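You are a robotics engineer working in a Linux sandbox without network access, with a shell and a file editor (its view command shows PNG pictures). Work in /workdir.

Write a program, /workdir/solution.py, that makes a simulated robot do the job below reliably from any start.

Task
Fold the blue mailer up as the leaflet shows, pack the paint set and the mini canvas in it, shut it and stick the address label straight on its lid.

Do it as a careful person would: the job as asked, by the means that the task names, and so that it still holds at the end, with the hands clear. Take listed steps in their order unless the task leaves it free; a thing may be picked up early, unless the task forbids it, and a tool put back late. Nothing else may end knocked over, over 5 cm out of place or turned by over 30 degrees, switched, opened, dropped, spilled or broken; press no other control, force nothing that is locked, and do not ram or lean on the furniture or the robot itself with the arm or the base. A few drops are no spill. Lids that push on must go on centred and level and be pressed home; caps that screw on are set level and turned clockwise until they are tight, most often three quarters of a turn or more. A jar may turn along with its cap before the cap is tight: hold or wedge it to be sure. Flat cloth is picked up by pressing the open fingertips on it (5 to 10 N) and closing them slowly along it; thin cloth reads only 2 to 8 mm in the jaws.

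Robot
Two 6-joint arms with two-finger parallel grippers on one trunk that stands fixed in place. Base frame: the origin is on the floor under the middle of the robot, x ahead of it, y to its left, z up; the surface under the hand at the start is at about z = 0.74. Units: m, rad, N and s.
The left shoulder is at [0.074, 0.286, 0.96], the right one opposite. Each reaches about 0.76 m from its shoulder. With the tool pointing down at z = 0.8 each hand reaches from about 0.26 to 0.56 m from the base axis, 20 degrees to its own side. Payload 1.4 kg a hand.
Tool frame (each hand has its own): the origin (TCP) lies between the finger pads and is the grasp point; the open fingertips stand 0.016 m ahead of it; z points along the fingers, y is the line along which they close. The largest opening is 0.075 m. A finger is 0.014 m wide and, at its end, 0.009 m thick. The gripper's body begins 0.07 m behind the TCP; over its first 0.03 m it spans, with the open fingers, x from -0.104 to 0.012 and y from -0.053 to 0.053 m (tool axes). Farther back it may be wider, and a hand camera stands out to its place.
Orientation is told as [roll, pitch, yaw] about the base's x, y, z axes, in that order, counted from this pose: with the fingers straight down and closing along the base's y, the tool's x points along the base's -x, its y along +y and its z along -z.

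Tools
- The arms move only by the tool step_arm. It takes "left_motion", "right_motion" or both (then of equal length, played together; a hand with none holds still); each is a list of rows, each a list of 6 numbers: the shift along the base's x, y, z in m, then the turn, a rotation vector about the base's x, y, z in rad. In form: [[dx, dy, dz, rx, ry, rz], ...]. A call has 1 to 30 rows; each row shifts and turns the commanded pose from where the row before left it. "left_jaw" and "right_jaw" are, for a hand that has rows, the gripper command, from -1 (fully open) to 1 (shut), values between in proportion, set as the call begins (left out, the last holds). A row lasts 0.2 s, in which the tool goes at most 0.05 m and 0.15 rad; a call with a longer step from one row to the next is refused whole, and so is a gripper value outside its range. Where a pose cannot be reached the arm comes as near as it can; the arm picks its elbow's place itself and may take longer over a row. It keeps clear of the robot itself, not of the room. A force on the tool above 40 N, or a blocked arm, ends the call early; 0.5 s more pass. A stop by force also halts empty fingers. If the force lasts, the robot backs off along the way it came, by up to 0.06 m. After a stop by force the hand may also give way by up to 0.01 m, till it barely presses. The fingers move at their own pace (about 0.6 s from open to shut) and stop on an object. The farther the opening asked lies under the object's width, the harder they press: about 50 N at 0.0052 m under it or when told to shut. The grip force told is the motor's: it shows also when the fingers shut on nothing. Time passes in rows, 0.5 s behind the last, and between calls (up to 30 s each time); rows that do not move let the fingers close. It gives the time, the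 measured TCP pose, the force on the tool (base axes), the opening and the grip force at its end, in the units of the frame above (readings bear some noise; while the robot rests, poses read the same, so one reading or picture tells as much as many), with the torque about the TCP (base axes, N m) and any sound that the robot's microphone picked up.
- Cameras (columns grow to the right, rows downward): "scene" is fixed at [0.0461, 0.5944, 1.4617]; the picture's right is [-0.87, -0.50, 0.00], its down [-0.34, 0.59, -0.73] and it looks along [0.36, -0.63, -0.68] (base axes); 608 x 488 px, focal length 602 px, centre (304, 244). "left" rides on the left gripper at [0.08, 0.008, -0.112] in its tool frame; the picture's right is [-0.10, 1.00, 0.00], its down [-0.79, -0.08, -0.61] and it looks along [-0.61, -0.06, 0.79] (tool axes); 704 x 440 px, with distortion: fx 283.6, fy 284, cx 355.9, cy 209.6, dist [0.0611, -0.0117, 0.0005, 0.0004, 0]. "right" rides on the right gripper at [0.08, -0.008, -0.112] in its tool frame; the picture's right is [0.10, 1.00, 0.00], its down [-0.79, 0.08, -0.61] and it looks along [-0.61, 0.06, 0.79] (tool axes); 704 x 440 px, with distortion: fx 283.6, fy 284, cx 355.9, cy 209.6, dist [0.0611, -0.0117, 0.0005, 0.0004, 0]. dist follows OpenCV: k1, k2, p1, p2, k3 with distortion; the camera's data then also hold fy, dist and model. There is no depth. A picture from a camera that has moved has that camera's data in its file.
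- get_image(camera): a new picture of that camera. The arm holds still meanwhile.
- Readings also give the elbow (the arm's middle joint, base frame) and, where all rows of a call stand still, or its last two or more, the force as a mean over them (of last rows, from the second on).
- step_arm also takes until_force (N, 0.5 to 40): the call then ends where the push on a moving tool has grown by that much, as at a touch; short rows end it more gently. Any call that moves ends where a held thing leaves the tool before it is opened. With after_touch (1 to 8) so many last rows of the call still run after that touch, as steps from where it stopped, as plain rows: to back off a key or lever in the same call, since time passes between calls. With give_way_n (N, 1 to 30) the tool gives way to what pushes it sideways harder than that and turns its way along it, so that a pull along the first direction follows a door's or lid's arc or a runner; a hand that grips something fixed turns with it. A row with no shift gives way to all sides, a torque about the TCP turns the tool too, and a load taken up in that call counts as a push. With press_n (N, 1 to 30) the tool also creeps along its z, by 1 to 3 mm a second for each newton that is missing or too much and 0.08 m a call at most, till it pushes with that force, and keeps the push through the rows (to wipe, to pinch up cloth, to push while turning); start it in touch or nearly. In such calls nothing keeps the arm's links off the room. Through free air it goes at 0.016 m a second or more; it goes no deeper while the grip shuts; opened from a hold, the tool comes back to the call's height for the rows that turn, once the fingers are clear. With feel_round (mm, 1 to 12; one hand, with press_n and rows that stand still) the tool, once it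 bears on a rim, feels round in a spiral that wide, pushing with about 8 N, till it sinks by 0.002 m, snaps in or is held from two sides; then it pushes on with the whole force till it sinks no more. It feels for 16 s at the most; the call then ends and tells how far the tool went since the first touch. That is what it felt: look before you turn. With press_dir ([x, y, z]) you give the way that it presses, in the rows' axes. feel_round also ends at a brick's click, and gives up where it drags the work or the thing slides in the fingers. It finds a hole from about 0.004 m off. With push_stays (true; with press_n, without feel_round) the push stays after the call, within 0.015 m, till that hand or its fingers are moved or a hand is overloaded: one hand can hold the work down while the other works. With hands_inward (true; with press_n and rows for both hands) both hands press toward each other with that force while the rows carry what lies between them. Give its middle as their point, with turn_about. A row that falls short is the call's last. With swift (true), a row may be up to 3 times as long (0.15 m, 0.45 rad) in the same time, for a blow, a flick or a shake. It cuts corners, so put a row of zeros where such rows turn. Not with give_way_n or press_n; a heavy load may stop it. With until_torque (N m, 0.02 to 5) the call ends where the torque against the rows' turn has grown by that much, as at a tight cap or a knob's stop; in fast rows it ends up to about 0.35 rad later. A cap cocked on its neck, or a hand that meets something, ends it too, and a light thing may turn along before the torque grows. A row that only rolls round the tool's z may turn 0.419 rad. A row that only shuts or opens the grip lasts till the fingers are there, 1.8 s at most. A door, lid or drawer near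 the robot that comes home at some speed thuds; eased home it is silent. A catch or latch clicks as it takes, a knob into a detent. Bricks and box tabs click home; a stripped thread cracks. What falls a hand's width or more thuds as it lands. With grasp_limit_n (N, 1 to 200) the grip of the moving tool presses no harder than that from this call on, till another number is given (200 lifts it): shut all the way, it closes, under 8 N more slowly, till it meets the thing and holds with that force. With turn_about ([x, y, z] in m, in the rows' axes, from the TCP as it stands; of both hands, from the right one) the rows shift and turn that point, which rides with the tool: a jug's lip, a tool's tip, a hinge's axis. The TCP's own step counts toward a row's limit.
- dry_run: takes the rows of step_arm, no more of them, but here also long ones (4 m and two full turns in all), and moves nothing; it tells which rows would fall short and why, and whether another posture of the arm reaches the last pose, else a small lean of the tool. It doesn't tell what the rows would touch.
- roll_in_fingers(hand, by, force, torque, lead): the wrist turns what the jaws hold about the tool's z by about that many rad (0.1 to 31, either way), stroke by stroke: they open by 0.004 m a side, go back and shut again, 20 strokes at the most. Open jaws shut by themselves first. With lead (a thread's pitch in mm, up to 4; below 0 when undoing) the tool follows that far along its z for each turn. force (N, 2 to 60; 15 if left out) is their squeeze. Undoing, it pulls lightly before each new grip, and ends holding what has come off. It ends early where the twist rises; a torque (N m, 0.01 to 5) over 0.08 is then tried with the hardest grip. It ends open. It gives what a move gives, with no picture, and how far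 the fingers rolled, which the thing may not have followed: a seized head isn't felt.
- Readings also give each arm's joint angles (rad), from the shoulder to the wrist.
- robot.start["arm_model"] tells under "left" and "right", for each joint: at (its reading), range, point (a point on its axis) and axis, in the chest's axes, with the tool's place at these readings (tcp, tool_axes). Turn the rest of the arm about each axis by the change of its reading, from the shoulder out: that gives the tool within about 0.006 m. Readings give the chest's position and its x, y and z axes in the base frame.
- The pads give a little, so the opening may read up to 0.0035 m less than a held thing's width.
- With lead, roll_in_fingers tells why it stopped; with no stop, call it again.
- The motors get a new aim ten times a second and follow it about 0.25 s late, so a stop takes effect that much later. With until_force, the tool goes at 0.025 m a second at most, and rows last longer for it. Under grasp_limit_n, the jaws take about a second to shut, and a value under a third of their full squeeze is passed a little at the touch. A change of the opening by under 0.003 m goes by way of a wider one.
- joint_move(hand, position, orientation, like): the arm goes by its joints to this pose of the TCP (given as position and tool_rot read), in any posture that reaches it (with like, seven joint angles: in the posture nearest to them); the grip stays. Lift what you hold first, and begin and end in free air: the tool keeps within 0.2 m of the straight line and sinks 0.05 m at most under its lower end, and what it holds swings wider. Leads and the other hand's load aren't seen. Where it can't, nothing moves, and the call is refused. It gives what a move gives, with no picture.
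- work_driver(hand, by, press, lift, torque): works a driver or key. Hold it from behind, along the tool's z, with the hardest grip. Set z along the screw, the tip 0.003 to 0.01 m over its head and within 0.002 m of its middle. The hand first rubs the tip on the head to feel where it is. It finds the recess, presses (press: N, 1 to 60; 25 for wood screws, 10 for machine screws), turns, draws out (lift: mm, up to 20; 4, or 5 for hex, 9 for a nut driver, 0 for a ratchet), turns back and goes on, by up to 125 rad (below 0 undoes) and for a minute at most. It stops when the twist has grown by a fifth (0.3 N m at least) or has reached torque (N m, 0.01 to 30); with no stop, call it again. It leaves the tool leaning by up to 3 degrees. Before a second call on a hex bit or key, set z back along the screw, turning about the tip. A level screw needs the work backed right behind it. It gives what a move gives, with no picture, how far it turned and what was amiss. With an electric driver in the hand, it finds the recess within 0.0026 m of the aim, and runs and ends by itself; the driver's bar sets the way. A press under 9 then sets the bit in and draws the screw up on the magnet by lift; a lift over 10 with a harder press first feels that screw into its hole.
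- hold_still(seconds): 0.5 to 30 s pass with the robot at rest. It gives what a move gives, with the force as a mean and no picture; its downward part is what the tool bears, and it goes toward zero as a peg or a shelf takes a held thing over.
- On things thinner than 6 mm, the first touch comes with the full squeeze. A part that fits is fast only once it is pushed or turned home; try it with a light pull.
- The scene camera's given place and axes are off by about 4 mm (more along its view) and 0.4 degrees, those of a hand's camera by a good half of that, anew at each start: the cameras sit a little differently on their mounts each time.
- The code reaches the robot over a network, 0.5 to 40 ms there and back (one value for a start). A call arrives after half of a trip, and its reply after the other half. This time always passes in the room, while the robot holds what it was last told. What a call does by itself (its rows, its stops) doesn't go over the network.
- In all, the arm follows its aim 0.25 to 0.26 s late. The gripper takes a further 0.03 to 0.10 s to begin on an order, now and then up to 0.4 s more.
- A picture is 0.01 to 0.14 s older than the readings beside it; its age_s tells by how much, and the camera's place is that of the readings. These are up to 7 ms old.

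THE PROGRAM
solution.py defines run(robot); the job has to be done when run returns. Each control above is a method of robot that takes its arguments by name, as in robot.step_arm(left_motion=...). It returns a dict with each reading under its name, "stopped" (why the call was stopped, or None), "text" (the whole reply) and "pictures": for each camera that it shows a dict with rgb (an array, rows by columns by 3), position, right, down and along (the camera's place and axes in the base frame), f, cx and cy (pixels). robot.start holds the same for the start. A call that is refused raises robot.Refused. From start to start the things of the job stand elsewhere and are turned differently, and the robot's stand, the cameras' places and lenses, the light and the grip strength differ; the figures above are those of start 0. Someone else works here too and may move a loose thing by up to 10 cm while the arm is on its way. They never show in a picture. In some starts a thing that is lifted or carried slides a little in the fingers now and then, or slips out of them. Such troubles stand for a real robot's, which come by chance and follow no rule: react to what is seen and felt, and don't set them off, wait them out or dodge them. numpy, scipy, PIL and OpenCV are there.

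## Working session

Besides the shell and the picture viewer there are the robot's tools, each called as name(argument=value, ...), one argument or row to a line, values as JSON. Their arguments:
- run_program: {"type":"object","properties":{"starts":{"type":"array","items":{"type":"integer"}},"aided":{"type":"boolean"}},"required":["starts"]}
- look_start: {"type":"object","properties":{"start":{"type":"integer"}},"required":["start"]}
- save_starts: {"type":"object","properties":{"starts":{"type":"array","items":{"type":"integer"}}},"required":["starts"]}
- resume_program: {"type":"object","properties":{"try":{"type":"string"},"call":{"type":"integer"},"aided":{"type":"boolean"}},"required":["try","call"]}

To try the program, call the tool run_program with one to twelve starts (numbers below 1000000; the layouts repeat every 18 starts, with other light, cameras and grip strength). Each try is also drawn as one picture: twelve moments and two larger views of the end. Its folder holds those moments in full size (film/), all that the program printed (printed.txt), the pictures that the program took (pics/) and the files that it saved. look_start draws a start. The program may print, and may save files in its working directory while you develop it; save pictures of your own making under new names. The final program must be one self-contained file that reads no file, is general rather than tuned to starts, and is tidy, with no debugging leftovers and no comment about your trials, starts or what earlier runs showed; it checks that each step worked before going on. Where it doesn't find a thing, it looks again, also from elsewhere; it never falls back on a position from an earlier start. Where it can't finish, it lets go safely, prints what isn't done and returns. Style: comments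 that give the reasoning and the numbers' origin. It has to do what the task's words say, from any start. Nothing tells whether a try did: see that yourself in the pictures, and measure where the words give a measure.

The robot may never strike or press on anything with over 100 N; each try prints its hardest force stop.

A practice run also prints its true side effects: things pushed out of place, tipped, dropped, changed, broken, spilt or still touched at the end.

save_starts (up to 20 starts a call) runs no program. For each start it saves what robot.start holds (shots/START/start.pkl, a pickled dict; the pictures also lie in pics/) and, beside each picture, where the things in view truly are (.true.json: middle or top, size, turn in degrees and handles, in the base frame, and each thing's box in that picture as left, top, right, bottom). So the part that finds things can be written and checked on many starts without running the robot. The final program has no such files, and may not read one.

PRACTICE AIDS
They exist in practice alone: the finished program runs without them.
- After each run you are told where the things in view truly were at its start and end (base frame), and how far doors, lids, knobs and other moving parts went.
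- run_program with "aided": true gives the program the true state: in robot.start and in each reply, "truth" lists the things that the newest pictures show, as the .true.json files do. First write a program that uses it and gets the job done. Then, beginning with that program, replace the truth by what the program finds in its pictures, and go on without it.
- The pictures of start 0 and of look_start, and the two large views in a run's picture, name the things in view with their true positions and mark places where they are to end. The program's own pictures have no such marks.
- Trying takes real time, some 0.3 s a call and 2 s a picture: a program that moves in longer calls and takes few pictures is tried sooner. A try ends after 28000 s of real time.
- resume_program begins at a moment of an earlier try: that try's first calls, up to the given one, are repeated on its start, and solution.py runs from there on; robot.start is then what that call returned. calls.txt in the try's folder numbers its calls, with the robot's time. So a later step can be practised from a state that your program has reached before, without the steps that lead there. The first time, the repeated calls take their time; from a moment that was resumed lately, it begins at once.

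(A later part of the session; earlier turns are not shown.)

```bash
cd /workdir; sed -n 290,560p src/fold.py
```

```text
        angle = 122
        rig.move({arm: [aim(a) for a in (55, 70, 85, 100, 112, angle)]}, speed=0.06)
        for _ in range(4):
            if wall_angle() < self.FREE - 2:
                angle = min(angle + 0.9 * (self.FREE - wall_angle()), 145)
                rig.move({arm: [aim(angle)] * 2}, speed=0.06)
        rig.move({arm: aim(self.FREE + 2, straight_down=True)}, speed=0.06)
        bench.let_go(holder)
        bench.mailer = self.pushed(m, self.FREE + 4)
        bench.park(holder)
        angle = self.GOAL - 6
        rig.move({arm: [aim(a, straight_down=True) for a in np.linspace(self.FREE + 8, angle, 3)]}, speed=0.06)
        for _ in range(4):
            if sunk(angle) < self.GOAL - 2 and arm.force[2] < 28:
                angle = min(angle + self.GOAL - sunk(angle), angle + 8, 180)
                rig.move({arm: [aim(angle, straight_down=True)] * 2}, speed=0.06)
        rig.wait(12)
        debug_look(bench, arm, "back", angle, wall_angle(), sunk(angle))
        rig.move({arm: [self.on_lid(m, angle, u, *how) for angle in (150, 130, 110)] + [self.released(m, u, *how)]}, speed=0.08)
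        rig.grip({arm: 0.02})
        rig.move({arm: shifted(arm.aim, -0.09 * arm.aim[:3, 2])}, speed=0.15)
        bench.mailer = m.folded({"back": 90, "lid": -55, "tuck": 30})
        bench.look(arm)


def side_holds(m, states, side, firm=False):
    """Holds at the far end from the side that is being worked on. Only those on the floor keep it from tipping."""
    far = lambda turn: 90 + side * (90 + turn)
    slants = [(0, 0)] + [(far(turn), lean) for turn in (-50, 0, 50) for lean in (14, 26)]
    if m.angles["outer", -side] < 8 and not firm:
        return floor_holds(m, states, [(("outer", -side), -side * 118, 0)], slants)
    if m.locked(-side) and not firm:
        return wall_holds(m, states, -side, (-15, 15), slants)
    return floor_holds(m, states, [("floor", -side * u, v) for u in (28, 43) for v in (-20, -5, 15)],
                       [(far(turn), lean) for turn in (-20, 0, 20, 40) for lean in (18, 27)],
                       [far(turn) for turn in range(-60, 61, 20)])


class Ear(Step):
    """Pinches an ear from above and turns it round its upright crease, so that its wall bears no load."""
    OUT, UP, GOAL, LET_GO = 35, 31, 146, 106   # mm from the ear's crease and from its wall's; degrees

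    def __init__(self, wall, side):
        self.wall, self.ear, self.side, self.name = wall, (wall + " ear", side), side, f"turn a {wall} ear in"
        self.upward, self.opposite = (EY, "front ear") if wall == "back" else (-EY, "back ear")

    def done(self, m, tries):
        return m.angles[self.ear] > 62

    def pinching(self, m, angle, flip, tilt):
        # An ear that is turned in would strike the floor if its wall leaned inward.
        F = m.folded({self.ear: angle, self.wall: np.interp(angle, (0, 40), (m.angles[self.wall], 90.5))}).frame(self.ear)
        tip = apply(F, (self.side * (85 + self.OUT) * EX + (49 + self.UP) * self.upward + 1.5 * EZ) / 1000)
        lean = math.radians(tilt)
        return tool(tip, -F[:3, :3] @ (math.cos(lean) * self.upward + math.sin(lean) * self.side * EX), flip * F[:3, 2])

    def duties(self, m):
        return [side_holds(m, [m], self.side)]

    def ways(self, m):
        ways, rest, inner = [], m.angles[self.ear], ("inner", self.side)
        # The fingers' sloping edge passes over the side's standing flap, which yields if it is steeper than 72 degrees.
        m = m.folded({inner: m.angles[inner] - max(0, m.slope(inner) - 72)})
        for ahead, flip, tilt in itertools.product((0, 20, 40), (1, -1), (0, -7, -14, 8, 18)):
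            # The open jaws may start ahead of the ear, which saves the wrist some of its turn.
            first, width = rest + ahead, 0.022 + 0.07 * math.tan(math.radians(ahead))
            poses = np.array([self.pinching(m, angle, flip, tilt) for angle in np.linspace(first, self.GOAL, 17)])
            last = self.pinching(m, self.LET_GO, flip, tilt)
            gap = min(m.gap(placed(poses[0] @ np.r_[[np.eye(4)], APPROACH], hand_shape(min(width, 0.075))), [self.ear]).min(),
                      m.gap(placed(poses, SHUT_HAND), [self.ear, (self.opposite, self.side)]).min() + 0.004)
            if gap > 0.003 and width < 0.085:
                poses = [poses[0] @ pose([0, 0, -0.05]), *poses[::4], last @ pose([0, 0, -0.05])]
                ways.append(Way(poses, AJAR_HAND, (first, width, flip, tilt),
                                max(0, 0.008 - gap) + 1e-4 * abs(tilt) + 5e-5 * ahead))
        return ways

    def run(self, bench, arm, way, holder, hold):
        rig, m = bench.rig, bench.mailer
        first, width, *how = way.how
        bench.press(holder, hold, 14)
        bench.travel(arm, m.T @ way.poses[0], width)
        rig.move({arm: m.T @ way.poses[1]}, speed=0.1)
        rig.grip({arm: 0}, grasp_limit_n=200)
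        if not 0.001 < arm.opening < 0.006:
            raise Trouble("the jaws missed the ear")
        twist = crease_moment(0.054, self.GOAL) * m.crease(self.ear)[:3, 1]
        rig.move({arm: [self.pinching(m, angle, *how) for angle in np.linspace(first, self.GOAL - 15, 6)]
                  + [arm.loaded(self.pinching(m, self.GOAL, *how), np.zeros(3), torque=-twist)]}, speed=0.08)
        rig.wait(8)
        rig.move({arm: [self.pinching(m, angle, *how) for angle in np.linspace(self.GOAL, self.LET_GO, 4)]}, speed=0.08)
        rig.grip({arm: 0.014})
        rig.move({arm: m.T @ way.poses[-1]}, speed=0.15)
        bench.let_go(holder)
        bench.look(arm)


def with_side(m, side, outer, slope):
    """The mailer with an outer wall at one angle and the inner wall at another slope."""
    # The two creases beside the narrow strip on top share the bend.
    top = (slope - outer) / 2
    return m.folded({("outer", side): outer, ("top", side): top, ("inner", side): slope - outer - top})


class RollOver(Step):
    """The jaws lift an outer wall by its inner one; then one finger tips that over, and the jaws shut on both."""
    name = "roll a side wall over"
    LIFT = [(20, 84), (40, 93), (59, 102)]   # outer wall, slope of the inner wall
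    # The same, with the wrist's lean outward and how far down the inner wall its finger is.
    CLOSE = [(45, 152, 45, 40), (62, 155, 45, 40), (80, 165, 40, 40), (90, 185, 38, 36), (90, 205, 38, 26), (90, 230, 38, 17)]
    HOME = [(90, 234, 18, 22), (90, 242, 4, 30), (90, 252, 0, 38), (90, 270, 0, 39), (90, 270, 0, 43)]

    def __init__(self, side):
        self.side, self.outer, self.inner, self.clicks = side, ("outer", side), ("inner", side), 0

    def done(self, m, tries):
        # Tabs that have missed their slots can stand on the floor and look just the same.
        return m.locked(self.side) and (self.clicks > 0 or tries > 2)

    def raised(self, m):
        return m if m.angles[self.outer] > 18 else m.folded({self.outer: 28})

    def states(self, m):
        return [m, m.folded({self.outer: 86}), with_side(m, self.side, 90, 180)]

    def duties(self, m):
        return [] if m.locked(self.side) else [side_holds(m, self.states(m), self.side, firm=self.raised(m) is not m)]

    def axes(self, m, flip, tilt, lean):
        """Out from the wall, up along the fingers, and the tool's axes."""
        out, _, up = (m.crease(self.outer)[:3, :3] @ rot(math.radians(lean) * EY)).T
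        return out, up, tool(0 * EZ, -rot(math.radians(tilt) * out) @ up, flip * out)[:3, :3]

    def lifting(self, m, v, flip, tilt):
        """With the inner wall pinched: where it stands, on its way up, and where it will stay."""
        rest = (m.angles[self.outer], m.slope(self.inner))
        return [with_tip(with_side(m, self.side, outer, slope).at(self.inner, self.side * 186, v),
                         self.axes(m, flip, tilt, 90 - slope)[2])
                for outer, slope in [rest] + self.LIFT + [(30, 28 + rest[1] - rest[0])]]

    def jaws(self, m, v, flip, tilt, outer, slope, lean, reach, width=None):
        """The hand's pose and opening with one finger so far down the inner wall and the other at the outer wall."""
        s, (out, up, axes) = self.side, self.axes(m, flip, tilt, lean)
        m = with_side(m, s, outer, slope)
        face = m.way(self.inner, 0, 0, -1)
        tip = m.at(self.inner, s * (154.1 + reach), v, 0) + 0.0076 * max(0, out @ face) * face
        if width is None:
            wall = np.array([m.at(self.outer, s * u, v, 0) - tip for u in np.linspace(100, 148.8, 25)])
            width = (wall @ out)[wall @ up >= min(0, (wall @ up).max())].max()
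        return with_tip(tip + out * width / 2, axes), width

    def stroke(self, m, *how):
        """From clear of the walls as they stand to where the inner one hangs over the ears."""
        outer, slope = m.angles[self.outer], m.slope(self.inner)
        lean = np.interp(slope, (170, 215), (45, 38))
        keys = [(outer, slope - 22, lean, 36)] + [(outer + 4, s, lean, 40) for s in (135, 150) if s > slope]
        width = min(0.075, self.jaws(m, *how, *keys[-1])[1] + 0.009)
        keys = [(*key, width) for key in keys] + [key for key in self.CLOSE[:-1] if key[0] > outer + 8 and key[1] > slope]
        return [self.jaws(m, *how, *key) for key in keys + self.CLOSE[-1:]]

    def ways(self, m):
        ways = []
        own = [(part, self.side) for part in ("outer", "top", "inner", "front ear", "back ear")]
        for how in itertools.product((-26, -16, -8, 8, 16, 26), (1, -1), (0, -7, 7, -16, 16, -25, 25)):
            stroke = [self.jaws(m, *how, *key) for key in self.CLOSE[-1:] + self.HOME[1::3]]
            if not m.locked(self.side):
                stroke = self.stroke(self.raised(m), *how) + stroke[1:]
            poses = [T for T, _ in stroke]
            gap = min(m.gap(placed(T, hand_shape(width)), own) for T, width in stroke)
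            if self.raised(m) is not m:
                poses = self.lifting(m, *how)[::3] + poses
            if gap > 0.003:
                poses = [poses[0] @ pose([0, 0, -0.045])] + poses + [poses[-1] @ pose([0, 0, -0.062])]
                ways.append(Way(poses, hand_shape(0.045), how, max(0, 0.008 - gap) + 1e-4 * abs(how[2]),
                                shared=[slice(-3)]))
        return ways

    def run(self, bench, arm, way, holder, hold=None):
        rig, m, clicks = bench.rig, bench.mailer, bench.rig.clicks
        if hold:
            bench.press(holder, hold, 20)
            if self.raised(m) is not m:
                self.lift(bench, arm, way)
            self.roll(bench, arm, way.how, holder)
        else:
            bench.travel(arm, m.T @ way.poses[-1], 0.03)
        try:
            self.lock(bench, arm, way)
        except Trouble as trouble:
            debug('!!', trouble)
        self.clicks += rig.clicks - clicks
        self.release(bench, arm, way, self.clicks > 0)

    def lift(self, bench, arm, way):
        rig = bench.rig
        first, *lift, last = self.lifting(bench.mailer, *way.how)
        bench.travel(arm, bench.mailer.T @ way.poses[0], 0.032)
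        rig.move({arm: first}, speed=0.1)
        rig.grip({arm: 0}, grasp_limit_n=200)
        rig.move({arm: lift}, speed=0.06)
        rig.wait(4)
        if arm.opening < 0.001:
            raise Trouble("the jaws lost the side wall")
        rig.move({arm: last}, speed=0.08)
        rig.grip({arm: 0.026})
        rig.move({arm: last @ pose([0, 0, -0.045])}, speed=0.12)
        bench.mailer = self.raised(bench.mailer)
        bench.look(arm)
        if self.raised(bench.mailer) is not bench.mailer:
            raise Trouble("a side wall doesn't stay up")

    def roll(self, bench, arm, how, holder):
        rig, m = bench.rig, bench.mailer
        stroke = self.stroke(m, *how)
        bench.travel(arm, stroke[0][0] @ pose([0, 0, -0.02]), stroke[0][1])
        for T, width in stroke:
            rig.move({arm: T}, speed=0.08, jaws={arm: width}, grasp_limit_n=50)
        debug_side(bench, arm, self.side, 'rolled')
        self.bear_down(bench, arm, how)
        bench.let_go(holder)
        bench.mailer = with_side(m, self.side, 90, 230)
        bench.park(holder)

    def bear_down(self, bench, arm, how):
        """The slanted pad presses on the inner wall's upper edge, which bends the outer crease of the two alone.

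        Left to itself that crease stops at 70 degrees with the tabs barely in; set further, it pushes them home.
        """
        T, width = self.jaws(bench.mailer, *how, *self.CLOSE[-1])
        bench.rig.move({arm: arm.loaded(shifted(T, -0.004 * EZ), -11 * EZ)}, speed=0.04, jaws={arm: width}, again=1)
        debug_side(bench, arm, self.side, 'borne')
        bench.rig.wait(8)
        bench.rig.move({arm: T}, speed=0.06)

    def lock(self, bench, arm, way):
        """The jaws hold both walls flat together, the tabs over their slots, and slide down them."""
        rig, clicks, m = bench.rig, bench.rig.clicks, bench.mailer
        *swing, (clamp, _), (home, _) = (self.jaws(m, *way.how, *key) for key in self.HOME)
        for T, width in swing[2 * m.locked(self.side):]:
            rig.move({arm: T}, speed=0.05, jaws={arm: width}, again=1, grasp_limit_n=50)
        debug_side(bench, arm, self.side, 'swung')
        # Two walls and the ears between them are 9 mm thick. It takes a hard squeeze to scrape the tabs over the
        # floor to their slots, but only under a light one can the inner wall slide down.
        for squeeze, ease in ((0.005, 0.0086), (0.012, 0.0084), (0.0045, 0.009), (0.012, 0.008), (0.004, 0.008), (0.012, 0.0087)):
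            rig.play({arm: [clamp] * 4}, {arm: squeeze}, again=1, grasp_limit_n=50)
            debug_side(bench, arm, self.side, 'clamp', squeeze * 1000)
            rig.play({arm: [clamp] * 3}, {arm: ease}, again=1)
            debug_side(bench, arm, self.side, 'ease', ease * 1000)
            if rig.clicks == clicks:
                rig.move({arm: arm.loaded(home, -7 * EZ)}, speed=0.025, again=1)
                debug_side(bench, arm, self.side, 'drag')
            if rig.clicks > clicks or self.clicks:
                break
            rig.move({arm: home}, speed=0.05, jaws={arm: 0.012})

    def release(self, bench, arm, way, locked):
        # Walls that have not locked spring apart and outward, and would cling to the fingers.
        rig, m = bench.rig, bench.mailer
        aside = (not locked) * 0.01 * m.way("floor", self.side, 0, 0)
        rig.play({arm: [shifted(arm.now(), aside)] * 3}, {arm: 0.03 if locked else 0.075}, again=2)
        rig.move({arm: shifted(m.T @ way.poses[-1], aside)}, speed=0.1, again=1)
        bench.mailer = with_side(m, self.side, 90, 270)
        bench.look(arm)
```

```bash
cd /workdir; cat src/pack.py
```

```text
TUCK_GOAL = (128, 116)[int(('0' + __import__('os').getcwd())[-1] in '13579')]


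class BendTuck(Step):
    """Pinches the tuck flap again and bends it forward, while it keeps the lid down."""
    name = "bend the tuck flap"
    BEND = [(-75, 75), (-92, 110), (-92, TUCK_GOAL)]   # lid, tuck flap
    LET_GO = (-66, 82)

    def done(self, m, tries):
        return m.angles["tuck"] > 54

    def states(self, m):
        return [m, m.folded({"lid": self.BEND[0][0], "tuck": 40}), m.folded({"lid": self.BEND[-1][0], "tuck": 90})]

    def duties(self, m):
        slants = [(0, 0)] + list(itertools.product(range(180, 361, 30), (10, 20)))
        return [floor_holds(m, [m], [("floor", u, -22) for u in (-35, 0, 35)], slants, (0, 180)) + rim_holds(m, [m], (-35,))]

    def pinching(self, m, lid, tuck, u, flip, tilt):
        return m.folded({"lid": lid, "tuck": tuck}).grasping("tuck", u, 217, flip, tilt)

    def ways(self, m):
        ways = []
        for how in itertools.product((-25, 25), (1, -1), (0, -15, 15)):
            # The jaws come over the flap nearly upright, and turn it that far as they shut.
            keys = [(m.angles["lid"], max(m.angles["tuck"], 75 - m.slope("lid")))] + self.BEND + [self.LET_GO]
            poses = [self.pinching(m, *key, *how) for key in keys]
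            gap = min(m.folded({"lid": lid}).gap(placed(T, upper(SHUT_HAND, 0.01)), ["tuck"]) for T, (lid, _) in zip(poses, keys))
            if gap > 0.004:
                poses = [poses[0] @ pose([0, 0, -0.06])] + poses + [poses[-1] @ pose([0, 0, -0.06])]
                ways.append(Way(poses, AJAR_HAND, how, max(0, 0.01 - gap) + 1e-4 * abs(how[2])))
        return ways

    def run(self, bench, arm, way, holder, hold):
        rig, m, poses = bench.rig, bench.mailer, list(bench.mailer.T @ way.poses)
        bench.press(holder, hold, 18)
        bench.travel(arm, poses[0], 0.07)
        rig.move({arm: poses[1]}, speed=0.1)
        rig.play({arm: [arm.aim] * 6}, {arm: 0}, grasp_limit_n=200)
        if not 0.001 < arm.opening < 0.007:
            raise Trouble("the jaws missed the tuck flap")
        lid, tuck = self.BEND[-1]
        bent, twist = m.folded({"lid": lid}), crease_moment(0.147, tuck - 15)
        last = arm.loaded(poses[-3], 1.5 * twist / 0.095 * bent.way("lid", 0, 0, -1), bent.at("lid", way.how[0], 203),
                          twist * m.T[:3, 0])
        rig.move({arm: poses[2:-3] + [last]}, speed=0.08)
        rig.wait(10)
        debug_look(bench, arm, "tuck")
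        rig.move({arm: poses[-2]}, speed=0.08)
        rig.grip({arm: 0.03})
        rig.move({arm: poses[-1]}, speed=0.15)
        bench.let_go(holder)
        bench.look(arm)


class Pack(Step):
    """Lays a thing lengthwise into the middle of the box, on what is there already."""

    def __init__(self, bench, thing, level):
        self.bench, self.thing, self.name = bench, thing, f"pack the {thing.name}"
        self.place = pose([0, 0.001, CARD + level])

    def done(self, m, tries):
        return self.thing.packed

    def ways(self, m):
        ways = []
        for (arm, tilt), (gap, _) in self.bench.grasps_on(self.thing).items():
            for flip in (1, -1):
                G = self.place @ self.thing.grasp(flip, tilt)
                poses = np.array([shifted(G, 0.075 * EZ), shifted(G, 0.03 * EZ), G])
                shape = hand_shape(2 * self.thing.half[1] + 0.008)
                inside = m.gap(placed(poses, upper(shape, 0.01))).min()
                if inside > -0.001:   # the box gives way to a finger that grazes it
                    ways.append(Way(poses, shape, (flip, tilt), max(0, GOOD - gap) / 2 + 1e-4 * abs(tilt), only=arm))
        return ways

    def run(self, bench, arm, way, *_):
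        bench.carry(self.thing, arm, *way.how, bench.mailer.T @ self.place, 0.075)
        bench.look(arm)


class Shut(Step):
    """One finger brings the lid over; with the other it pinches the tuck flap in and takes it past the front wall."""
    name = "shut the lid"
    ON_LID, ON_FLAP = 32, 29   # mm from the flap's crease
    # The lid's slope, the wrist's lean backward, and the finger's distance from the flap's crease. It stays near that
    # crease until the flap points below the other finger, or lid and flap would jam between the two.
    OVER = np.array([(20, 22, 26), (60, 22, 24), (90, 22, 17), (110, 18, 16), (125, 13, 19), (134, 10, 25), (136, 10, ON_LID)])
    # The lid's slope and the flap's angle. From 106 degrees on, the flap's edge passes inside the front wall.
    TUCK = [(137, 98), (138, 118), (148, 118), (158, 116)]

    def __init__(self, afterwards):
        self.afterwards = afterwards

    def done(self, m, tries):
        return m.slope("lid") > 170

    def closing(self, m, slope, tuck=None):
        return m.folded({"back": 90, "lid": slope - 90, "tuck": m.angles["tuck"] if tuck is None else tuck})

    def states(self, m):
        return [m] + [self.closing(m, slope) for slope in (90, 135)] + [self.closing(m, 180, 90)]

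    def sequel(self, m):
        # The shut box has nothing left to slide it by.
        return self.afterwards, self.closing(m, 180, 90).folded({("wing", side): 90 for side in (1, -1)})

    def duties(self, m):
        return [rim_holds(m, self.states(m), (-25, 0, 25))]

    def pushing(self, m, u, flip, tilt, slope, lean, reach, width=0.075):
        """The hand's pose with the rear finger on the lid."""
        m = self.closing(m, slope)
        tip, back = m.at("lid", u, 203 - reach, 0), m.T[:3, :3] @ rot(-math.radians(lean) * EX) @ EY
        # While the lid hangs back, it is its free end that the finger touches.
        tip = tip + max(0, (m.at("lid", u, 204.5, 0) - tip) @ back) * back
        return tool(tip - back * width / 2, -rot(math.radians(tilt) * back) @ cross(m.T[:3, 0], back), flip * back)

    def pinching(self, m, u, flip, tilt, slope, tuck):
        """The hand's pose and opening with the other finger on the flap as well."""
        bent = self.closing(m, slope, tuck)
        chord = (bent.at("lid", u, 203 - self.ON_LID, 0) - bent.at("tuck", u, 203 + self.ON_FLAP, 0)) @ m.T[:3, :3]
        width = np.linalg.norm(chord)
        return self.pushing(m, u, flip, tilt, slope, math.degrees(math.atan2(-chord[2], chord[1])), self.ON_LID, width), width

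    def over(self, m):
        first = min(m.slope("lid") - 8, 122)
        return [(first, *(np.interp(first, self.OVER[:, 0], column) for column in self.OVER.T[1:]))] + [
            key for key in self.OVER if key[0] > first + 5]

    def ways(self, m):
        ways = []
        for how in itertools.product((-25, 0, 25), (1, -1), (0, -15, 15)):
            poses = [self.pushing(m, *how, *key) for key in self.over(m)]
            poses += [self.pinching(m, *how, *key)[0] for key in self.TUCK[1::2]] + [self.pushing(m, *how, 180, 0, self.ON_LID)]
            ways.append(Way([poses[0] @ pose([0, 0, -0.07])] + poses + [shifted(poses[-1], 0.05 * EZ)], OPEN_HAND, how,
                            1e-4 * abs(how[2]) + 4e-5 * abs(how[0])))
        return ways

    def run(self, bench, arm, way, holder, hold):
        rig, m, how = bench.rig, bench.mailer, way.how

        def aim(T, slope, reach=self.ON_LID, down=False, more=0):
            """With the push that the lid's crease asks for."""
            lid = self.closing(m, slope)
            normal = lid.way("lid", 0, 0, 1)
            push = crease_moment(0.157, max(13, slope - 90)) / (0.095 - reach / 1000) * (slope > m.slope("lid"))
            push = (push + more) * (EZ / normal[2] if down else normal)
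            return arm.loaded(T, push, lid.at("lid", how[0], 203 - reach, 0))

        bench.press(holder, hold, 18)
        bench.travel(arm, m.T @ way.poses[0], 0.075)
        rig.move({arm: [aim(self.pushing(m, *how, *key), key[0], key[2]) for key in self.over(m)]}, speed=0.08)
        debug_lid(bench, arm, "over")
        T = self.pushing(m, *how, *self.OVER[-1])
        rig.insist(arm, T)
        debug_lid(bench, arm, "insist")
        # Lid and flap push the soft arm about in ways that are hard to foresee, so each aim takes over the last one's lead.
        for slope, tuck in [(136, None)] + self.TUCK:
            lead, (T, width) = (arm.aim - T)[:3, 3], self.pinching(m, *how, slope, tuck)
            rig.move({arm: shifted(T, lead)}, speed=0.06, jaws={arm: width}, again=1, grasp_limit_n=40)
            rig.insist(arm, T)
            debug_lid(bench, arm, "tuck", slope, tuck, round(width * 1000), (tip_of(arm.now()) - tip_of(T)) @ m.T[:3, :3] * 1000)
        for slope, opening in ((161, width + 0.012), (165, 0.075)):
            T = self.pushing(m, *how, slope, -8, self.ON_LID, opening)
            rig.move({arm: aim(T, slope, down=True)}, speed=0.06, jaws={arm: opening})
            debug_lid(bench, arm, "open")
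        home = self.pushing(m, *how, 181, 0, self.ON_LID)
        for more in (4, 10):
            rig.move({arm: aim(home, 181, more=more)}, speed=0.05)
            debug_lid(bench, arm, "home", more)
        # Held shut for a while, the lid's crease gives up a part of its spring.
        rig.wait(15)
        rig.move({arm: [home, m.T @ way.poses[-1]]}, speed=0.1)
        debug_lid(bench, arm, "free")
        bench.let_go(holder)
        bench.mailer = self.sequel(m)[1]
        bench.look(arm)


class StickLabel(Step):
    """Peels the label off its feeder by its free end and lays it on the lid, where the other hand pins it."""
    name = "stick the label on"
    SPOT = np.array([0.018, 0.0015, HEIGHT / 1000])   # as the leaflet draws it
    PINCH, EDGE = -0.024, -0.014   # along the label: the fingertips, and the feeder's edge, where it bends
    # While it is laid, the fingertips' height and how far they fall back, so that the far end stays where it lands.
    LAY = [(0.075, -0.018), (0.05, -0.018), (0.034, -0.016), (0.02, -0.008), (0.009, -0.002), (0.003, 0)]

    def __init__(self, bench, turn):
        self.bench, self.label, self.place = bench, bench.label, pose(self.SPOT, rot(math.radians(turn) * EZ))

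    def done(self, m, tries):
        return self.label.packed

    def pinching(self, aside, bend, flip):
        """In the label's frame: the hand comes from one side by some degrees and bends the end up by some more."""
        R = rot(-math.radians(bend) * EX)
        return tool(self.EDGE * EY + R @ ((self.PINCH - self.EDGE) * EY), R @ rot(math.radians(aside) * EZ) @ EY, flip * R @ EZ)

    def picks(self):
        """For each arm and angle of the hand on the label: the clearance and the grasp."""
        bench, found = self.bench, {}
        bench.note_things(without=self.label)
        for arm, aside, flip, bend in itertools.product(bench.arms, (0, 20, -20, 40, -40), (1, -1), (30, 40, 50, 60)):
            G = shifted(self.label.T, self.label.height * EZ) @ self.pinching(aside, bend, flip)
            way = Way([G @ pose([0, 0, -0.03]), G, shifted(G, 0.08 * EZ)], AJAR_HAND, None)
            gap = min(way.clearance(arm, np.eye(4)[None], bench.room, True)[0], 2 * GOOD) - 5e-5 * bend
            feeder = box_distance(placed(G, upper(AJAR_HAND, 0.02))[:, :3], *self.label.box()).min()
            if feeder > 0.008 and gap > found.get((arm, aside, flip), (0.002,))[0]:
                found[arm, aside, flip] = (gap, G)
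        bench.note_things()
        return found

    def duties(self, m):
        spot = apply(self.place, 0.012 * EY)
        slants = [(0, 0)] + list(itertools.product(math.degrees(yaw_of(self.place)) + np.arange(0, 181, 45), (15, 30)))
        keys = list(itertools.product([None], slants, range(0, 360, 45)))
        return [clear_holds(m, [m], keys, [standing_on(spot, m.leaning(*slant, facing)) for _, slant, facing in keys], 0.05)]

    def ways(self, m):
        ways = []
        for ((arm, aside, flip), (gap, _)), bend in itertools.product(self.picks().items(), (35, 50)):
            G = self.pinching(aside, bend, flip)
            poses = [self.place @ shifted(G, (up + 0.005 * (bend < 40)) * EZ - back * EY) for up, back in self.LAY]
            away = shifted(poses[-1], -0.035 * self.place[:3, 1] + 0.004 * EZ)
            if m.gap(placed(poses[-1], upper(SHUT_HAND, 0.025))) > 0.002:
                ways.append(Way(poses + [away, shifted(away, 0.05 * EZ)], SHUT_HAND, (aside, flip, bend),
                                max(0, GOOD - gap) / 2 + 5e-5 * abs(aside), only=arm, shared=[slice(-3, None)]))
        return ways

    def run(self, bench, arm, way, holder, hold):
        rig, label, poses = bench.rig, self.label, list(bench.mailer.T @ way.poses)
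        bench.park(holder)
        G = self.picks()[(arm, *way.how[:2])][1]
        bench.note_things(without=label)
        bench.travel(arm, shifted(G @ pose([0, 0, -0.03]), 0.03 * EZ), 0.036)
        G = bench.confirm(label, arm) @ G
        rig.move({arm: [G @ pose([0, 0, -0.03]), G]}, speed=0.05)
        rig.play({arm: [arm.aim] * 6}, {arm: 0}, grasp_limit_n=20)
        out = -label.T[:3, 1]
        rig.move({arm: [shifted(G, way * out + up * EZ) for way, up in ((0.005, 0.015), (-0.005, 0.04), (-0.01, 0.08))]},
                 speed=0.04)
        arm.load = np.array([[0, 0, 0.035, 0.01], [0, 0, 0.06, 0.015]])
        bench.travel(arm, poses[0])
        arm.load = arm.load[:0]
        label_note(bench, arm, 'above')
        rig.move({arm: poses[1:-2]}, speed=0.04)
        label_note(bench, arm, 'laid')
        bench.press(holder, hold, 9, first=False)
        label_note(bench, arm, 'pinned')
        rig.move({arm: shifted(arm.aim, 0.003 * EZ)}, jaws={arm: 0.008})
        rig.move({arm: poses[-2]}, speed=0.02)
        label_note(bench, arm, 'back')
        rig.move({arm: poses[-1]}, speed=0.1)
        bench.let_go(holder)
        label_note(bench, arm, 'free')
        label.packed = True
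        bench.look(holder)


class SmoothLabel(Step):
    """Dabs the label down all over."""
    name = "press the label down"

    def done(self, m, tries):
        return tries > 0

    def ways(self, m):
        return [Way([with_tip(StickLabel.SPOT + [0, v, up], m.leaning(0, 0, facing))
                     for v, up in ((0, 0.05), (-0.03, 0), (0.03, 0))], OPEN_HAND, facing) for facing in (90, 270)]

    def run(self, bench, arm, way, *_):
        rig, (above, first, last) = bench.rig, bench.mailer.T @ way.poses
        bench.travel(arm, above, 0.034)
        for width, shares in ((0.034, np.linspace(0.05, 0.95, 5)), (0.01, np.linspace(0.95, 0.05, 5))):
            dabs = [between(first, last, share) for share in shares]
            rig.move({arm: [P for T in dabs for P in (shifted(T, 0.008 * EZ), shifted(T, -0.002 * EZ),
                                                      *[arm.loaded(T, -6 * EZ)] * 3, shifted(T, 0.008 * EZ))]},
                     speed=0.05, jaws={arm: width})
        rig.move({arm: above}, speed=0.15)
        label_note(bench, arm, 'smooth')
        bench.look(arm)
```

```bash
cd /workdir; cat src/blank.py src/things.py src/survey.py; cat lk.py; cat t12.py; cat util.py
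```

```text
CARD = 0.003
# The right half of the blank's outline (mm): x along the floor, y towards the lid.
HALF_OUTLINE = np.array([
    (0, -98), (7, -101), (10, -108.2), (85, -108.2), (88, -105.6), (105.6, -104.4), (131, -89.8), (131, -55),
    (128, -52), (131, -50.3), (149.4, -50.3), (149.4, -46), (154, -46), (212, -43), (212, -9), (215, -7),
    (215, 7), (212, 9), (212, 43), (154, 46), (149.4, 46), (149.4, 50.3), (131, 50.3), (128, 52), (131, 55),
    (131, 89.8), (105.6, 104.4), (88, 105.6), (85, 108.2), (79, 109.5), (90, 113.2), (103, 121.2), (116, 134.3),
    (128, 150), (128, 177.4), (79.8, 195.4), (79.4, 202.5), (73.6, 203), (73.7, 235), (71, 243), (66.3, 249.3),
    (59.6, 253.5), (52, 255.3), (0, 255.3)]) / 1000
OUTLINE = np.vstack([HALF_OUTLINE, (HALF_OUTLINE * [-1, 1])[-2:0:-1]])


def box_corners(u0, u1, v0, v1):
    return [(u0, v0), (u1, v0), (u1, v1), (u0, v1)]


def edge_points(polygon, step=0.004, shortest=0.012):
    """Points along a counter-clockwise polygon, clear of its corners, and their outward normals."""
    points, normals = [], []
    for a, b in zip(polygon, np.roll(polygon, -1, 0)):
        length = np.linalg.norm(b - a)
        if length >= shortest:
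            t = (b - a) / length
            for s in np.linspace(0.003, length - 0.003, int((length - 0.006) / step) + 1):
                points.append([*(a + t * s), 0])
                normals.append([t[1], -t[0], 0])
    return np.array(points), np.array(normals)


RIM, RIM_NORMALS = edge_points(OUTLINE)


def match_rim(camera, T, blank, reach):
    """Where the flat blank's rim shows against the table, up to reach pixels from where it is expected.

    Gives the rim's points (blank frame), the pixels found and the direction in which each was sought.
    """
    normals = RIM_NORMALS @ blank[:3, :3].T
    # Where the cut face is turned to the camera, its lower edge borders on the table.
    facing = ((T[:3, 3] - apply(blank, RIM)) * normals).sum(1) > 0
    local = RIM + np.where(facing, 0, CARD)[:, None] * EZ
    points = apply(blank, local)
    p = camera.project(points, T)
    t = camera.project(points + 0.001 * np.cross(EZ, normals), T) - p
    n = np.c_[t[:, 1], -t[:, 0]]
    n /= np.linalg.norm(n, axis=1)[:, None] + 1e-9
    n *= np.sign(((camera.project(points + 0.001 * normals, T) - p) * n).sum(1))[:, None]
    s = np.arange(-reach - 4, reach + 4.01, 0.5)
    pixels = p[:, None] + s[None, :, None] * n[:, None]
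    blue, chroma = sample(camera.blue, pixels), sample(camera.chroma, pixels)
    good = (blue[:, :-16] > 0.22) & (blue[:, 16:] < -0.03) & camera.inside(pixels[:, 8:-8], 4)
    drop = (chroma[:, 6:-10] - chroma[:, 10:-6]) * good
    best = np.argmax(drop * (1 - 0.3 * np.abs(s[8:-8]) / reach), 1)
    ok = good[np.arange(len(best)), best]
    window = best[:, None] + np.arange(2, 15)
    weight = np.maximum(-np.diff(np.take_along_axis(chroma, window, 1)), 0) ** 2
    offset = (weight * (s[window][:, :-1] + 0.25)).sum(1) / (weight.sum(1) + 1e-6)
    return local[ok], (p + offset[:, None] * n)[ok], n[ok]


def card_evidence(camera):
    """+1 where the picture shows blue card, -1 where it shows the table, else 0."""
    return camera.shows("card") - camera.shows("wood")


def table_map(camera, image, cell, corner, shape, z=TABLE):
    """An image as seen from straight above; rows run along x, columns along y."""
    points = np.dstack([*(np.indices(shape) * cell + np.reshape(corner, (2, 1, 1))), np.full(shape, z)])
    pixels = camera.project(points)
    seen = camera.inside(pixels) & ((points - camera.T[:3, 3]) @ camera.T[:3, 2] > 0.05)
    return (sample(image, pixels).T * seen.T).T


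def mosaic(cameras, images, cell, corner, shape, z):
    """The mean of some images as seen from above; near and steep views count most."""
    points = np.dstack([*(np.indices(shape) * cell + np.reshape(corner, (2, 1, 1))), np.full(shape, z)])
    total, weights = 0, 1e-9
    for camera, image in zip(cameras, images):
        sharpness = (camera.T[2, 3] - z) * camera.f[0] ** 2 / np.linalg.norm(points - camera.T[:3, 3], axis=-1) ** 3
        total = total + np.abs(sharpness) * table_map(camera, image, cell, corner, shape, z)
        weights = weights + np.abs(sharpness) * table_map(camera, np.float32(1 - camera.hidden), cell, corner, shape, z)
    return total / weights


def match_outlines(layers, cell, corner, band, turn):
    """The place on the table where some outlines best fit their maps of evidence, and how well (0 to 1)."""
    half = math.ceil(max(np.linalg.norm(outline, axis=1).max() for outline, _ in layers) / cell) + band
    best = (0.0, None)
    for yaw in np.radians(np.arange(0, 360, turn)):
        score = 0
        for outline, evidence in layers:
            inside = np.zeros((2 * half + 1,) * 2, np.uint8)
            corners = (outline @ rot(yaw * EZ)[:2, :2].T / cell + half)[:, ::-1]
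            cv2.fillPoly(inside, [np.round(corners * 16).astype(np.int32)], 1, shift=4)
            # Evidence inside the outline counts for it, evidence in a band round it against it.
            around = cv2.dilate(inside, np.ones((2 * band + 1,) * 2)) - inside
            template = (inside / inside.sum() - around / around.sum()) / 2 / len(layers)
            score = score + cv2.filter2D(np.float32(evidence), -1, template, borderType=cv2.BORDER_CONSTANT)
        at = np.unravel_index(score.argmax(), score.shape)
        if score[at] > best[0]:
            best = (score[at], on_table(*(corner + np.array(at) * cell), yaw))
    return best[1], best[0]


def find_blank(cameras):
    """The flat blank's pose to within a centimetre or two, and how well it fits."""
    cell, corner = 0.006, np.array([-0.1, -0.6])
    evidence = sum(table_map(c, card_evidence(c), cell, corner, (160, 200)) for c in cameras)
    return match_outlines([(OUTLINE, np.clip(evidence, -1, 1))], cell, corner, 4, 3)


GRID = np.array([(x, y, 0) for x in np.arange(-0.24, 0.24, 0.01) for y in np.arange(-0.14, 0.29, 0.01)])
GRID_SIGN = np.array([cv2.pointPolygonTest(OUTLINE.astype(np.float32), (x, y), False) for x, y, _ in GRID])


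def locate_camera(camera, blank, doubt):
    """The camera's pose against the flat blank, with its covariance; None if too little of the rim shows.

    The pose that the camera comes with may be off by doubt (rad).
    """
    evidence = cv2.GaussianBlur(card_evidence(camera), (0, 0), 2)
    points = apply(blank, GRID)

    def overlap(T):
        pixels = camera.project(points, T)
        return (sample(evidence, pixels) * camera.inside(pixels)) @ GRID_SIGN

    T = camera.T
    for span in (doubt, doubt / 3):
        turns = itertools.product(np.linspace(-span, span, 7), np.linspace(-span, span, 7), (-span / 2, 0, span / 2))
        T = max((T @ pose(axes=rot(turn)) for turn in turns), key=overlap)
    for reach in (14, 9, 5, 3, 2):
        local, pixels, normals = match_rim(camera, T, blank, reach)
        if len(local) < 60:
            return None
        # The seventh unknown is how far blur makes the card seem to spread (pixels).
        x, errors, information = least_squares(
            lambda x: np.r_[((camera.project(apply(blank, local), nudged(T, x[:6])) - pixels) * normals).sum(1) + x[6],
                            8 * (x[6] + 0.55)], np.zeros(7), 1e-6, reach / 5, 2)
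        T = nudged(T, x[:6])
    if np.median(np.abs(errors)) > 0.6:
        return None
    # The rim's errors go together along each edge, so a pixel each; the rest is the joints' play.
    return inv(blank) @ T, np.linalg.inv(information)[:6, :6] + np.diag([0.0003] * 3 + [0.001] * 3) ** 2


class Thing:
    """A loose thing, known by the colour and the size (m) of its top."""

    def __init__(self, name, colour, length, width, height):
        self.name, self.colour, self.height = name, colour, height
        self.half = np.array([length, width, height]) / 2
        self.outline = np.array(box_corners(-1, 1, -1, 1)) * self.half[:2]
        self.T = None   # on the table under its middle
        self.packed = self.moved_aside = False

    def box(self):
        return shifted(self.T, self.height / 2 * EZ), self.half

    def grasp(self, flip, tilt):
        """The tool pose across its width, in its own frame; the fingertips stay 4 mm above what it lies on."""
        axes = rot((flip < 0) * np.pi * EZ) @ DOWN @ rot(math.radians(tilt) * EY)
        return with_tip([0, 0, 0.004 + 0.006 * abs(math.sin(math.radians(tilt)))], axes)

    def layers(self):
        """Outlines on its top, each with what its colours count for it."""
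        return [(self.outline, {self.colour: 1, "wood": -1, "card": -0.5})]

    def silhouette(self, camera):
        return 1 - camera.shows("wood") - camera.shows("card") - camera.hidden

    def find(self, cameras, within=None):
        """Looks for it all over the table, or within some distance of where it was. Gives how well it fits (0 to 1)."""
        cell, corner, shape = 0.004, np.array([0.1, -0.66]), (170, 290)
        if within:
            corner, shape = self.T[:2, 3] - within - 0.1, (round(2 * (within + 0.1) / cell),) * 2
        layers = []
        for outline, colours in self.layers():
            votes = (sum(weight * camera.shows(colour) for colour, weight in colours.items()) for camera in cameras)
            layers.append((outline, mosaic(cameras, votes, cell, corner, shape, TABLE + self.height)))
        T, quality = match_outlines(layers, cell, corner, 3, 6)
        if quality > 0.35:
            self.T = self.refined(cameras, T)
        return quality

    def refined(self, cameras, T):
        """The pose near T at which its rim best fits its silhouette in the nearest pictures."""
        rim, normals = edge_points(self.outline, 0.003)
        views = []
        for camera in sorted(cameras, key=lambda c: np.linalg.norm(c.T[:3, 3] - T[:3, 3])):
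            # Where a side is turned to the camera, its lower edge is the rim.
            facing = dot(apply(inv(T), camera.T[:3, 3]) - rim, normals) > 0
            points = rim + (self.height - 2 * self.half[2] * facing)[:, None] * EZ
            pixels = camera.project(apply(T, points + np.array([-0.008, 0.008])[:, None, None] * normals))
            seen = (camera.inside(pixels) & (sample(camera.hidden, pixels) == 0)).all(0)
            if seen.mean() > 0.6 and len(views) < 6:
                views.append((camera, cv2.GaussianBlur(self.silhouette(camera), (0, 0), 1), points[seen], normals[seen]))

        def moved(x):
            return T @ pose([x[0], x[1], 0], rot(x[2] / self.half[0] * EZ))

        def misfit(x, depths):
            return sum((np.sign(depths) @ sample(image, camera.project(apply(moved(x), points + depths[:, None, None] * out)))).sum()
                       for camera, image, points, out in views)

        x = np.zeros(3)
        for reach in (0.006, 0.002):
            x = optimize.minimize(misfit, x, (np.linspace(-reach, reach, 6),), "Nelder-Mead", options={
                "initial_simplex": x + reach * np.eye(4, 3), "xatol": 1e-4, "fatol": 1.0}).x
        return moved(x)


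class Label(Thing):
    """The label, which sticks out over the front edge of its dark feeder; its y runs toward the feeder."""
    BEHIND, FEEDER = 0.0475, np.array([0.06, 0.059, 0.0375])   # the feeder's middle from the label's; its half sizes

    def __init__(self):
        super().__init__("label", "white", 0.054, 0.07, 0)
        self.height = 2 * self.FEEDER[2]

    def box(self):
        return self.T @ pose([0, self.BEHIND, self.height / 2]), self.FEEDER

    def layers(self):
        x, y, _ = self.FEEDER
        top = box_corners(-x, x, self.BEHIND - y, self.BEHIND + y)
        notch = self.outline[[0, 3, 2, 1]].clip([-1, self.BEHIND - y], 1)
        return [(self.outline, {"white": 1, "dark": -1, "wood": -1, "card": -1}),
                (np.vstack([top[:1], notch, top[1:]]), {"dark": 1, "white": -1, "wood": -1, "card": -1})]

    def silhouette(self, camera):
        return camera.shows("white")


def loose_things():
    return Thing("paint set", "orange", 0.11, 0.038, 0.018), Thing("canvas", "white", 0.076, 0.051, 0.017), Label()


def parked(arm):
    """Out of the cameras' way, above everything that stands on the table."""
    return pose([0.25, arm.side * 0.42, 0.98], DOWN)


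def attitude(arm, yaw=0, outward=0, back=0):
    """Tool axes: turned inward by yaw, the wrist then leaning to its own side and to the robot (degrees)."""
    lean = np.radians([-arm.side * outward, -back, 0])
    return rot(lean) @ rot(np.radians(-arm.side * yaw) * EZ) @ DOWN


# The attitudes span those in which the hands later work; every other one is taken from higher up.
SURVEY_ATTITUDES = [(0, 0, 0), (0, 25, -15), (0, 45, 0), (-45, 35, 0), (-70, 15, 10), (-45, 0, 0), (0, -20, 10),
                    (0, 0, 35), (45, 30, 25), (85, 0, 30), (90, 35, 0), (90, 0, 0), (45, 15, -20), (40, 0, 0)]


def survey_pose(arm, lens, blank, axes, clearance):
    """The pose in this attitude from which the hand's camera sees most of the blank's rim."""
    height = TABLE + clearance - (OPEN_HAND[:, :3] @ axes.T)[:, 2].min()
    rim = apply(blank, RIM[::4])
    # The leaflet stands just behind the blank.
    farthest = max(0.50, rim[:, 0].max())
    options = []
    for x, y in itertools.product(np.arange(0.22, 0.47, 0.03), np.arange(-0.08, 0.27, 0.03)):
        T = pose([x, arm.side * y, height], axes)
        shape = placed(T, OPEN_HAND)
        if shape[:, 0].max() < farthest and trunk_gap(shape) > 0.04:
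            pixels = lens.project(rim, T @ arm.mount)
            # The gripper hides the picture's lower half; a view from nearer the middle is sharper.
            seen = lens.inside(pixels, 15) & (pixels[:, 1] < 250)
            options.append((-seen.mean() + 0.5 * np.linalg.norm(T[:2, 3] - rim[:, :2].mean(0)), x, y, T))
    for *_, T in sorted(options)[:25]:
        if arm.kin.margin(arm.kin.posture(T)) > 0.08:
            return T
    return None


def fit_calibration(rig, sightings, blank):
    """Both arms' calibrations and the blank's pose, from camera poses that were seen against the blank."""
    arms = list(rig.arms.values())
    size = len(Arm.SPREAD)
    weights = {id(c): c.arm.weight(c.q) for c, _, _ in sightings if c.arm}
    whiten = [np.linalg.inv(np.linalg.cholesky(covariance)) for _, _, covariance in sightings]

    def unpack(z):
        fixes = {arm: Arm.USUAL + Arm.SPREAD * z[3 + k * size:3 + (k + 1) * size] for k, arm in enumerate(arms)}
        return on_table(*(np.r_[blank[:2, 3], yaw_of(blank)] + 0.05 * z[:3])), fixes

    def errors(z):
        place, fixes = unpack(z)
        out = [z]
        for (camera, seen, _), W in zip(sightings, whiten):
            arm, T = camera.arm, camera.given
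            if arm:
                T = arm.correction(camera.q, fixes[arm], weights[id(camera)]) @ camera.reading @ arm.lens(fixes[arm])
            d = inv(place @ seen) @ T
            out.append(W @ np.r_[d[:3, 3], cv2.Rodrigues(d[:3, :3])[0].ravel()])
        return np.concatenate(out)

    z, left_over, _ = least_squares(errors, np.zeros(3 + 2 * size), 1e-3, 4.0, 3)
    place, fixes = unpack(z)
    for arm in arms:
        command = arm.solve(arm.aim)[0]
        arm.fix = fixes[arm]
        arm.aim = arm.correction(arm.q) @ command
    return place, left_over[len(z):].reshape(-1, 6)


def calibrate(bench):
    """Finds the flat blank and uses it as the target on which both arms are calibrated. Gives it and all the views."""
    rig, arms = bench.rig, bench.arms
    start = [Camera(p) for p in rig.robot.start["pictures"].values()]
    bench.park()
    views = [rig.look(name) for name in ("scene",) + HANDS]
    blank, quality = find_blank(start + views)
    if quality < 0.5:
        raise Trouble("the flat mailer isn't to be seen")
    for arm in arms:
        lens = Camera(rig.robot.start["pictures"][arm.hand])
        # The first two views are of the things on the arm's own side.
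        poses = [pose([0.36, arm.side * 0.33, 0.96], attitude(arm, -40)), pose([0.36, arm.side * 0.2, 0.96], attitude(arm, 40))]
        # 0.1 m clears the label feeder, the tallest thing near the blank.
        poses += [survey_pose(arm, lens, blank, attitude(arm, *angles), 0.15 - 0.05 * (k % 4 > 0))
                  for k, angles in enumerate(SURVEY_ATTITUDES)]
        for T in poses:
            if T is not None:
                with contextlib.suppress(Trouble):
                    bench.travel(arm, T)
                    views.append(rig.look(arm.hand))
        bench.park(arm)
    sightings = []
    for camera in views:
        found = locate_camera(camera, blank, 0.12 if camera.arm else 0.02)
        if found:
            # How far the scene camera's given pose may be off.
            given = np.diag([0.004, 0.004, 0.008, 0.007, 0.007, 0.007]) ** 2 * (camera.arm is None)
            sightings.append((camera, found[0], found[1] + given))
    blank, errors = fit_calibration(rig, sightings, blank)
    for camera in views[1:]:
        camera.T = camera.arm.correction(camera.q) @ camera.reading @ camera.arm.lens()
    for camera, seen, _ in sightings:
        camera.T = blank @ seen
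    debug('calibration', len(sightings), len(views), np.sqrt((errors ** 2).mean(0)))
    return blank, views
exec(open('rp.py').read())
class Looks:
    def __init__(s,run):
        s.run=run; s.R=Replay(run); K=pickle.load(open(f'/workdir/runs/{run}/looks.pkl','rb')); s.head=K[0]; s.K=K[1:]
        s.R.L=[(n,None,{k:v for k,v in r.items() if k in('pictures','truth')}) for n,k,r in s.R.L]
    def cams(s,i):
        out=[]
        for n,c,T,h in s.K[i]['cams']:
            cam=Camera(s.R.reply(n)['pictures'][c]); cam.T=T; cam.hidden=np.unpackbits(h,count=cam.hidden.size).reshape(cam.hidden.shape); cam.arm=None if c=='scene' else c; out.append(cam)
        return out
def draw(cam,m,col=(255,255,0),im=None):
    im=cam.rgb.copy() if im is None else im
    for name in PANELS:
        P=apply(m.frame(name),along_outline(PANELS[name][3],0.01))
        if ((P-cam.T[:3,3])@cam.T[:3,2]).min()>0.02: cv2.polylines(im,[(cam.project(P)*16).astype(np.int32)],True,col,1,cv2.LINE_AA,4)
    return im
exec(open('rp.py').read()); import glob,os
if not os.path.exists('/tmp/meet.pkl'):
  D=[]
  for d in sorted(glob.glob('runs/0[678]*/log.pkl')):
    try: L=pickle.load(open(d,'rb')); K={h:Kinematics(L[0][2],h) for h in HANDS}
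    except Exception: continue
    for i,(n,k,r) in enumerate(L):
        if n!='step_arm': continue
        T=[read_pose(r,h) for h in HANDS]
        if np.linalg.norm(T[0][:3,3]-T[1][:3,3])<0.4 and np.abs(K['left'].posture(T[0])).max()<9:
            D.append((d[5:16],i,'meet the other' in r['text'],T,[r[h+'_opening'] for h in HANDS],K,[r[h+'_elbow'] for h in HANDS]))
  pickle.dump(D,open('/tmp/meet.pkl','wb'))
D=pickle.load(open('/tmp/meet.pkl','rb')); print(len(D),sum(d[2] for d in D))
nh=len(SHUT_HAND)
def shape(k,T,op,off):
    _,(wrist,pj,elbow),outward=k.layout(T); f=elbow-pj; up=unit(EZ-f*(f@EZ)/(f@f)); 
    end=pj+(f*0.245/0.2523+up*off)*0.245/0.2523
    c=[wrist+0.064*outward]+[pj+s*(end-pj) for s in np.linspace(0,1,9)]+[elbow]; sh=k.points[0]+0.041*EZ+0.02*unit((wrist-k.points[0])*[1,1,0]); c+=[elbow+s*(sh-elbow) for s in np.linspace(0,1,7)[1:]]
    return np.vstack([placed(T,hand_shape(op)),np.c_[c,[0.042,0.045]+[0.036]*8+[0.045]*7]])
names=['f']*len(hand_parts(0)[0])*2+['body']*len(hand_parts(0)[2])+['wrist']*3+['cam']*len(hand_parts(0)[4])+['motor','pitch']+['fore%d'%i for i in range(1,9)]+['elbow']+['up%d'%i for i in range(1,7)]
for off in (0,0.03,0.06):
  print('off',off); ok={}
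  for run,i,meet,T,op,K,el in D:
    B=[shape(K[h],T[j],op[j],off) for j,h in enumerate(HANDS)]
    d=cdist(B[0][:,:3],B[1][:,:3])-B[0][:,3:]-B[1][:,3]; a,b=np.unravel_index(d.argmin(),d.shape); key='/'.join(sorted([names[a],names[b]]))
    if meet: print(' ',run[:3]+run[-2:],round(d.min()*1000),key,end=';')
    else: ok[key]=min(ok.get(key,99),round(d.min()*1000))
  print('\n ok',{k:v for k,v in ok.items() if v<25})
def sub(f,a,b,n=1):
    s=open(f).read(); assert a in s,(f,a); open(f,'w').write(s.replace(a,b) if n==0 else s.replace(a,b,n))
def cut(f,a,b,new=''):
    s=open(f).read(); i=s.index(a); j=s.index(b,i) if b else len(s); open(f,'w').write(s[:i]+new+s[j:])
```

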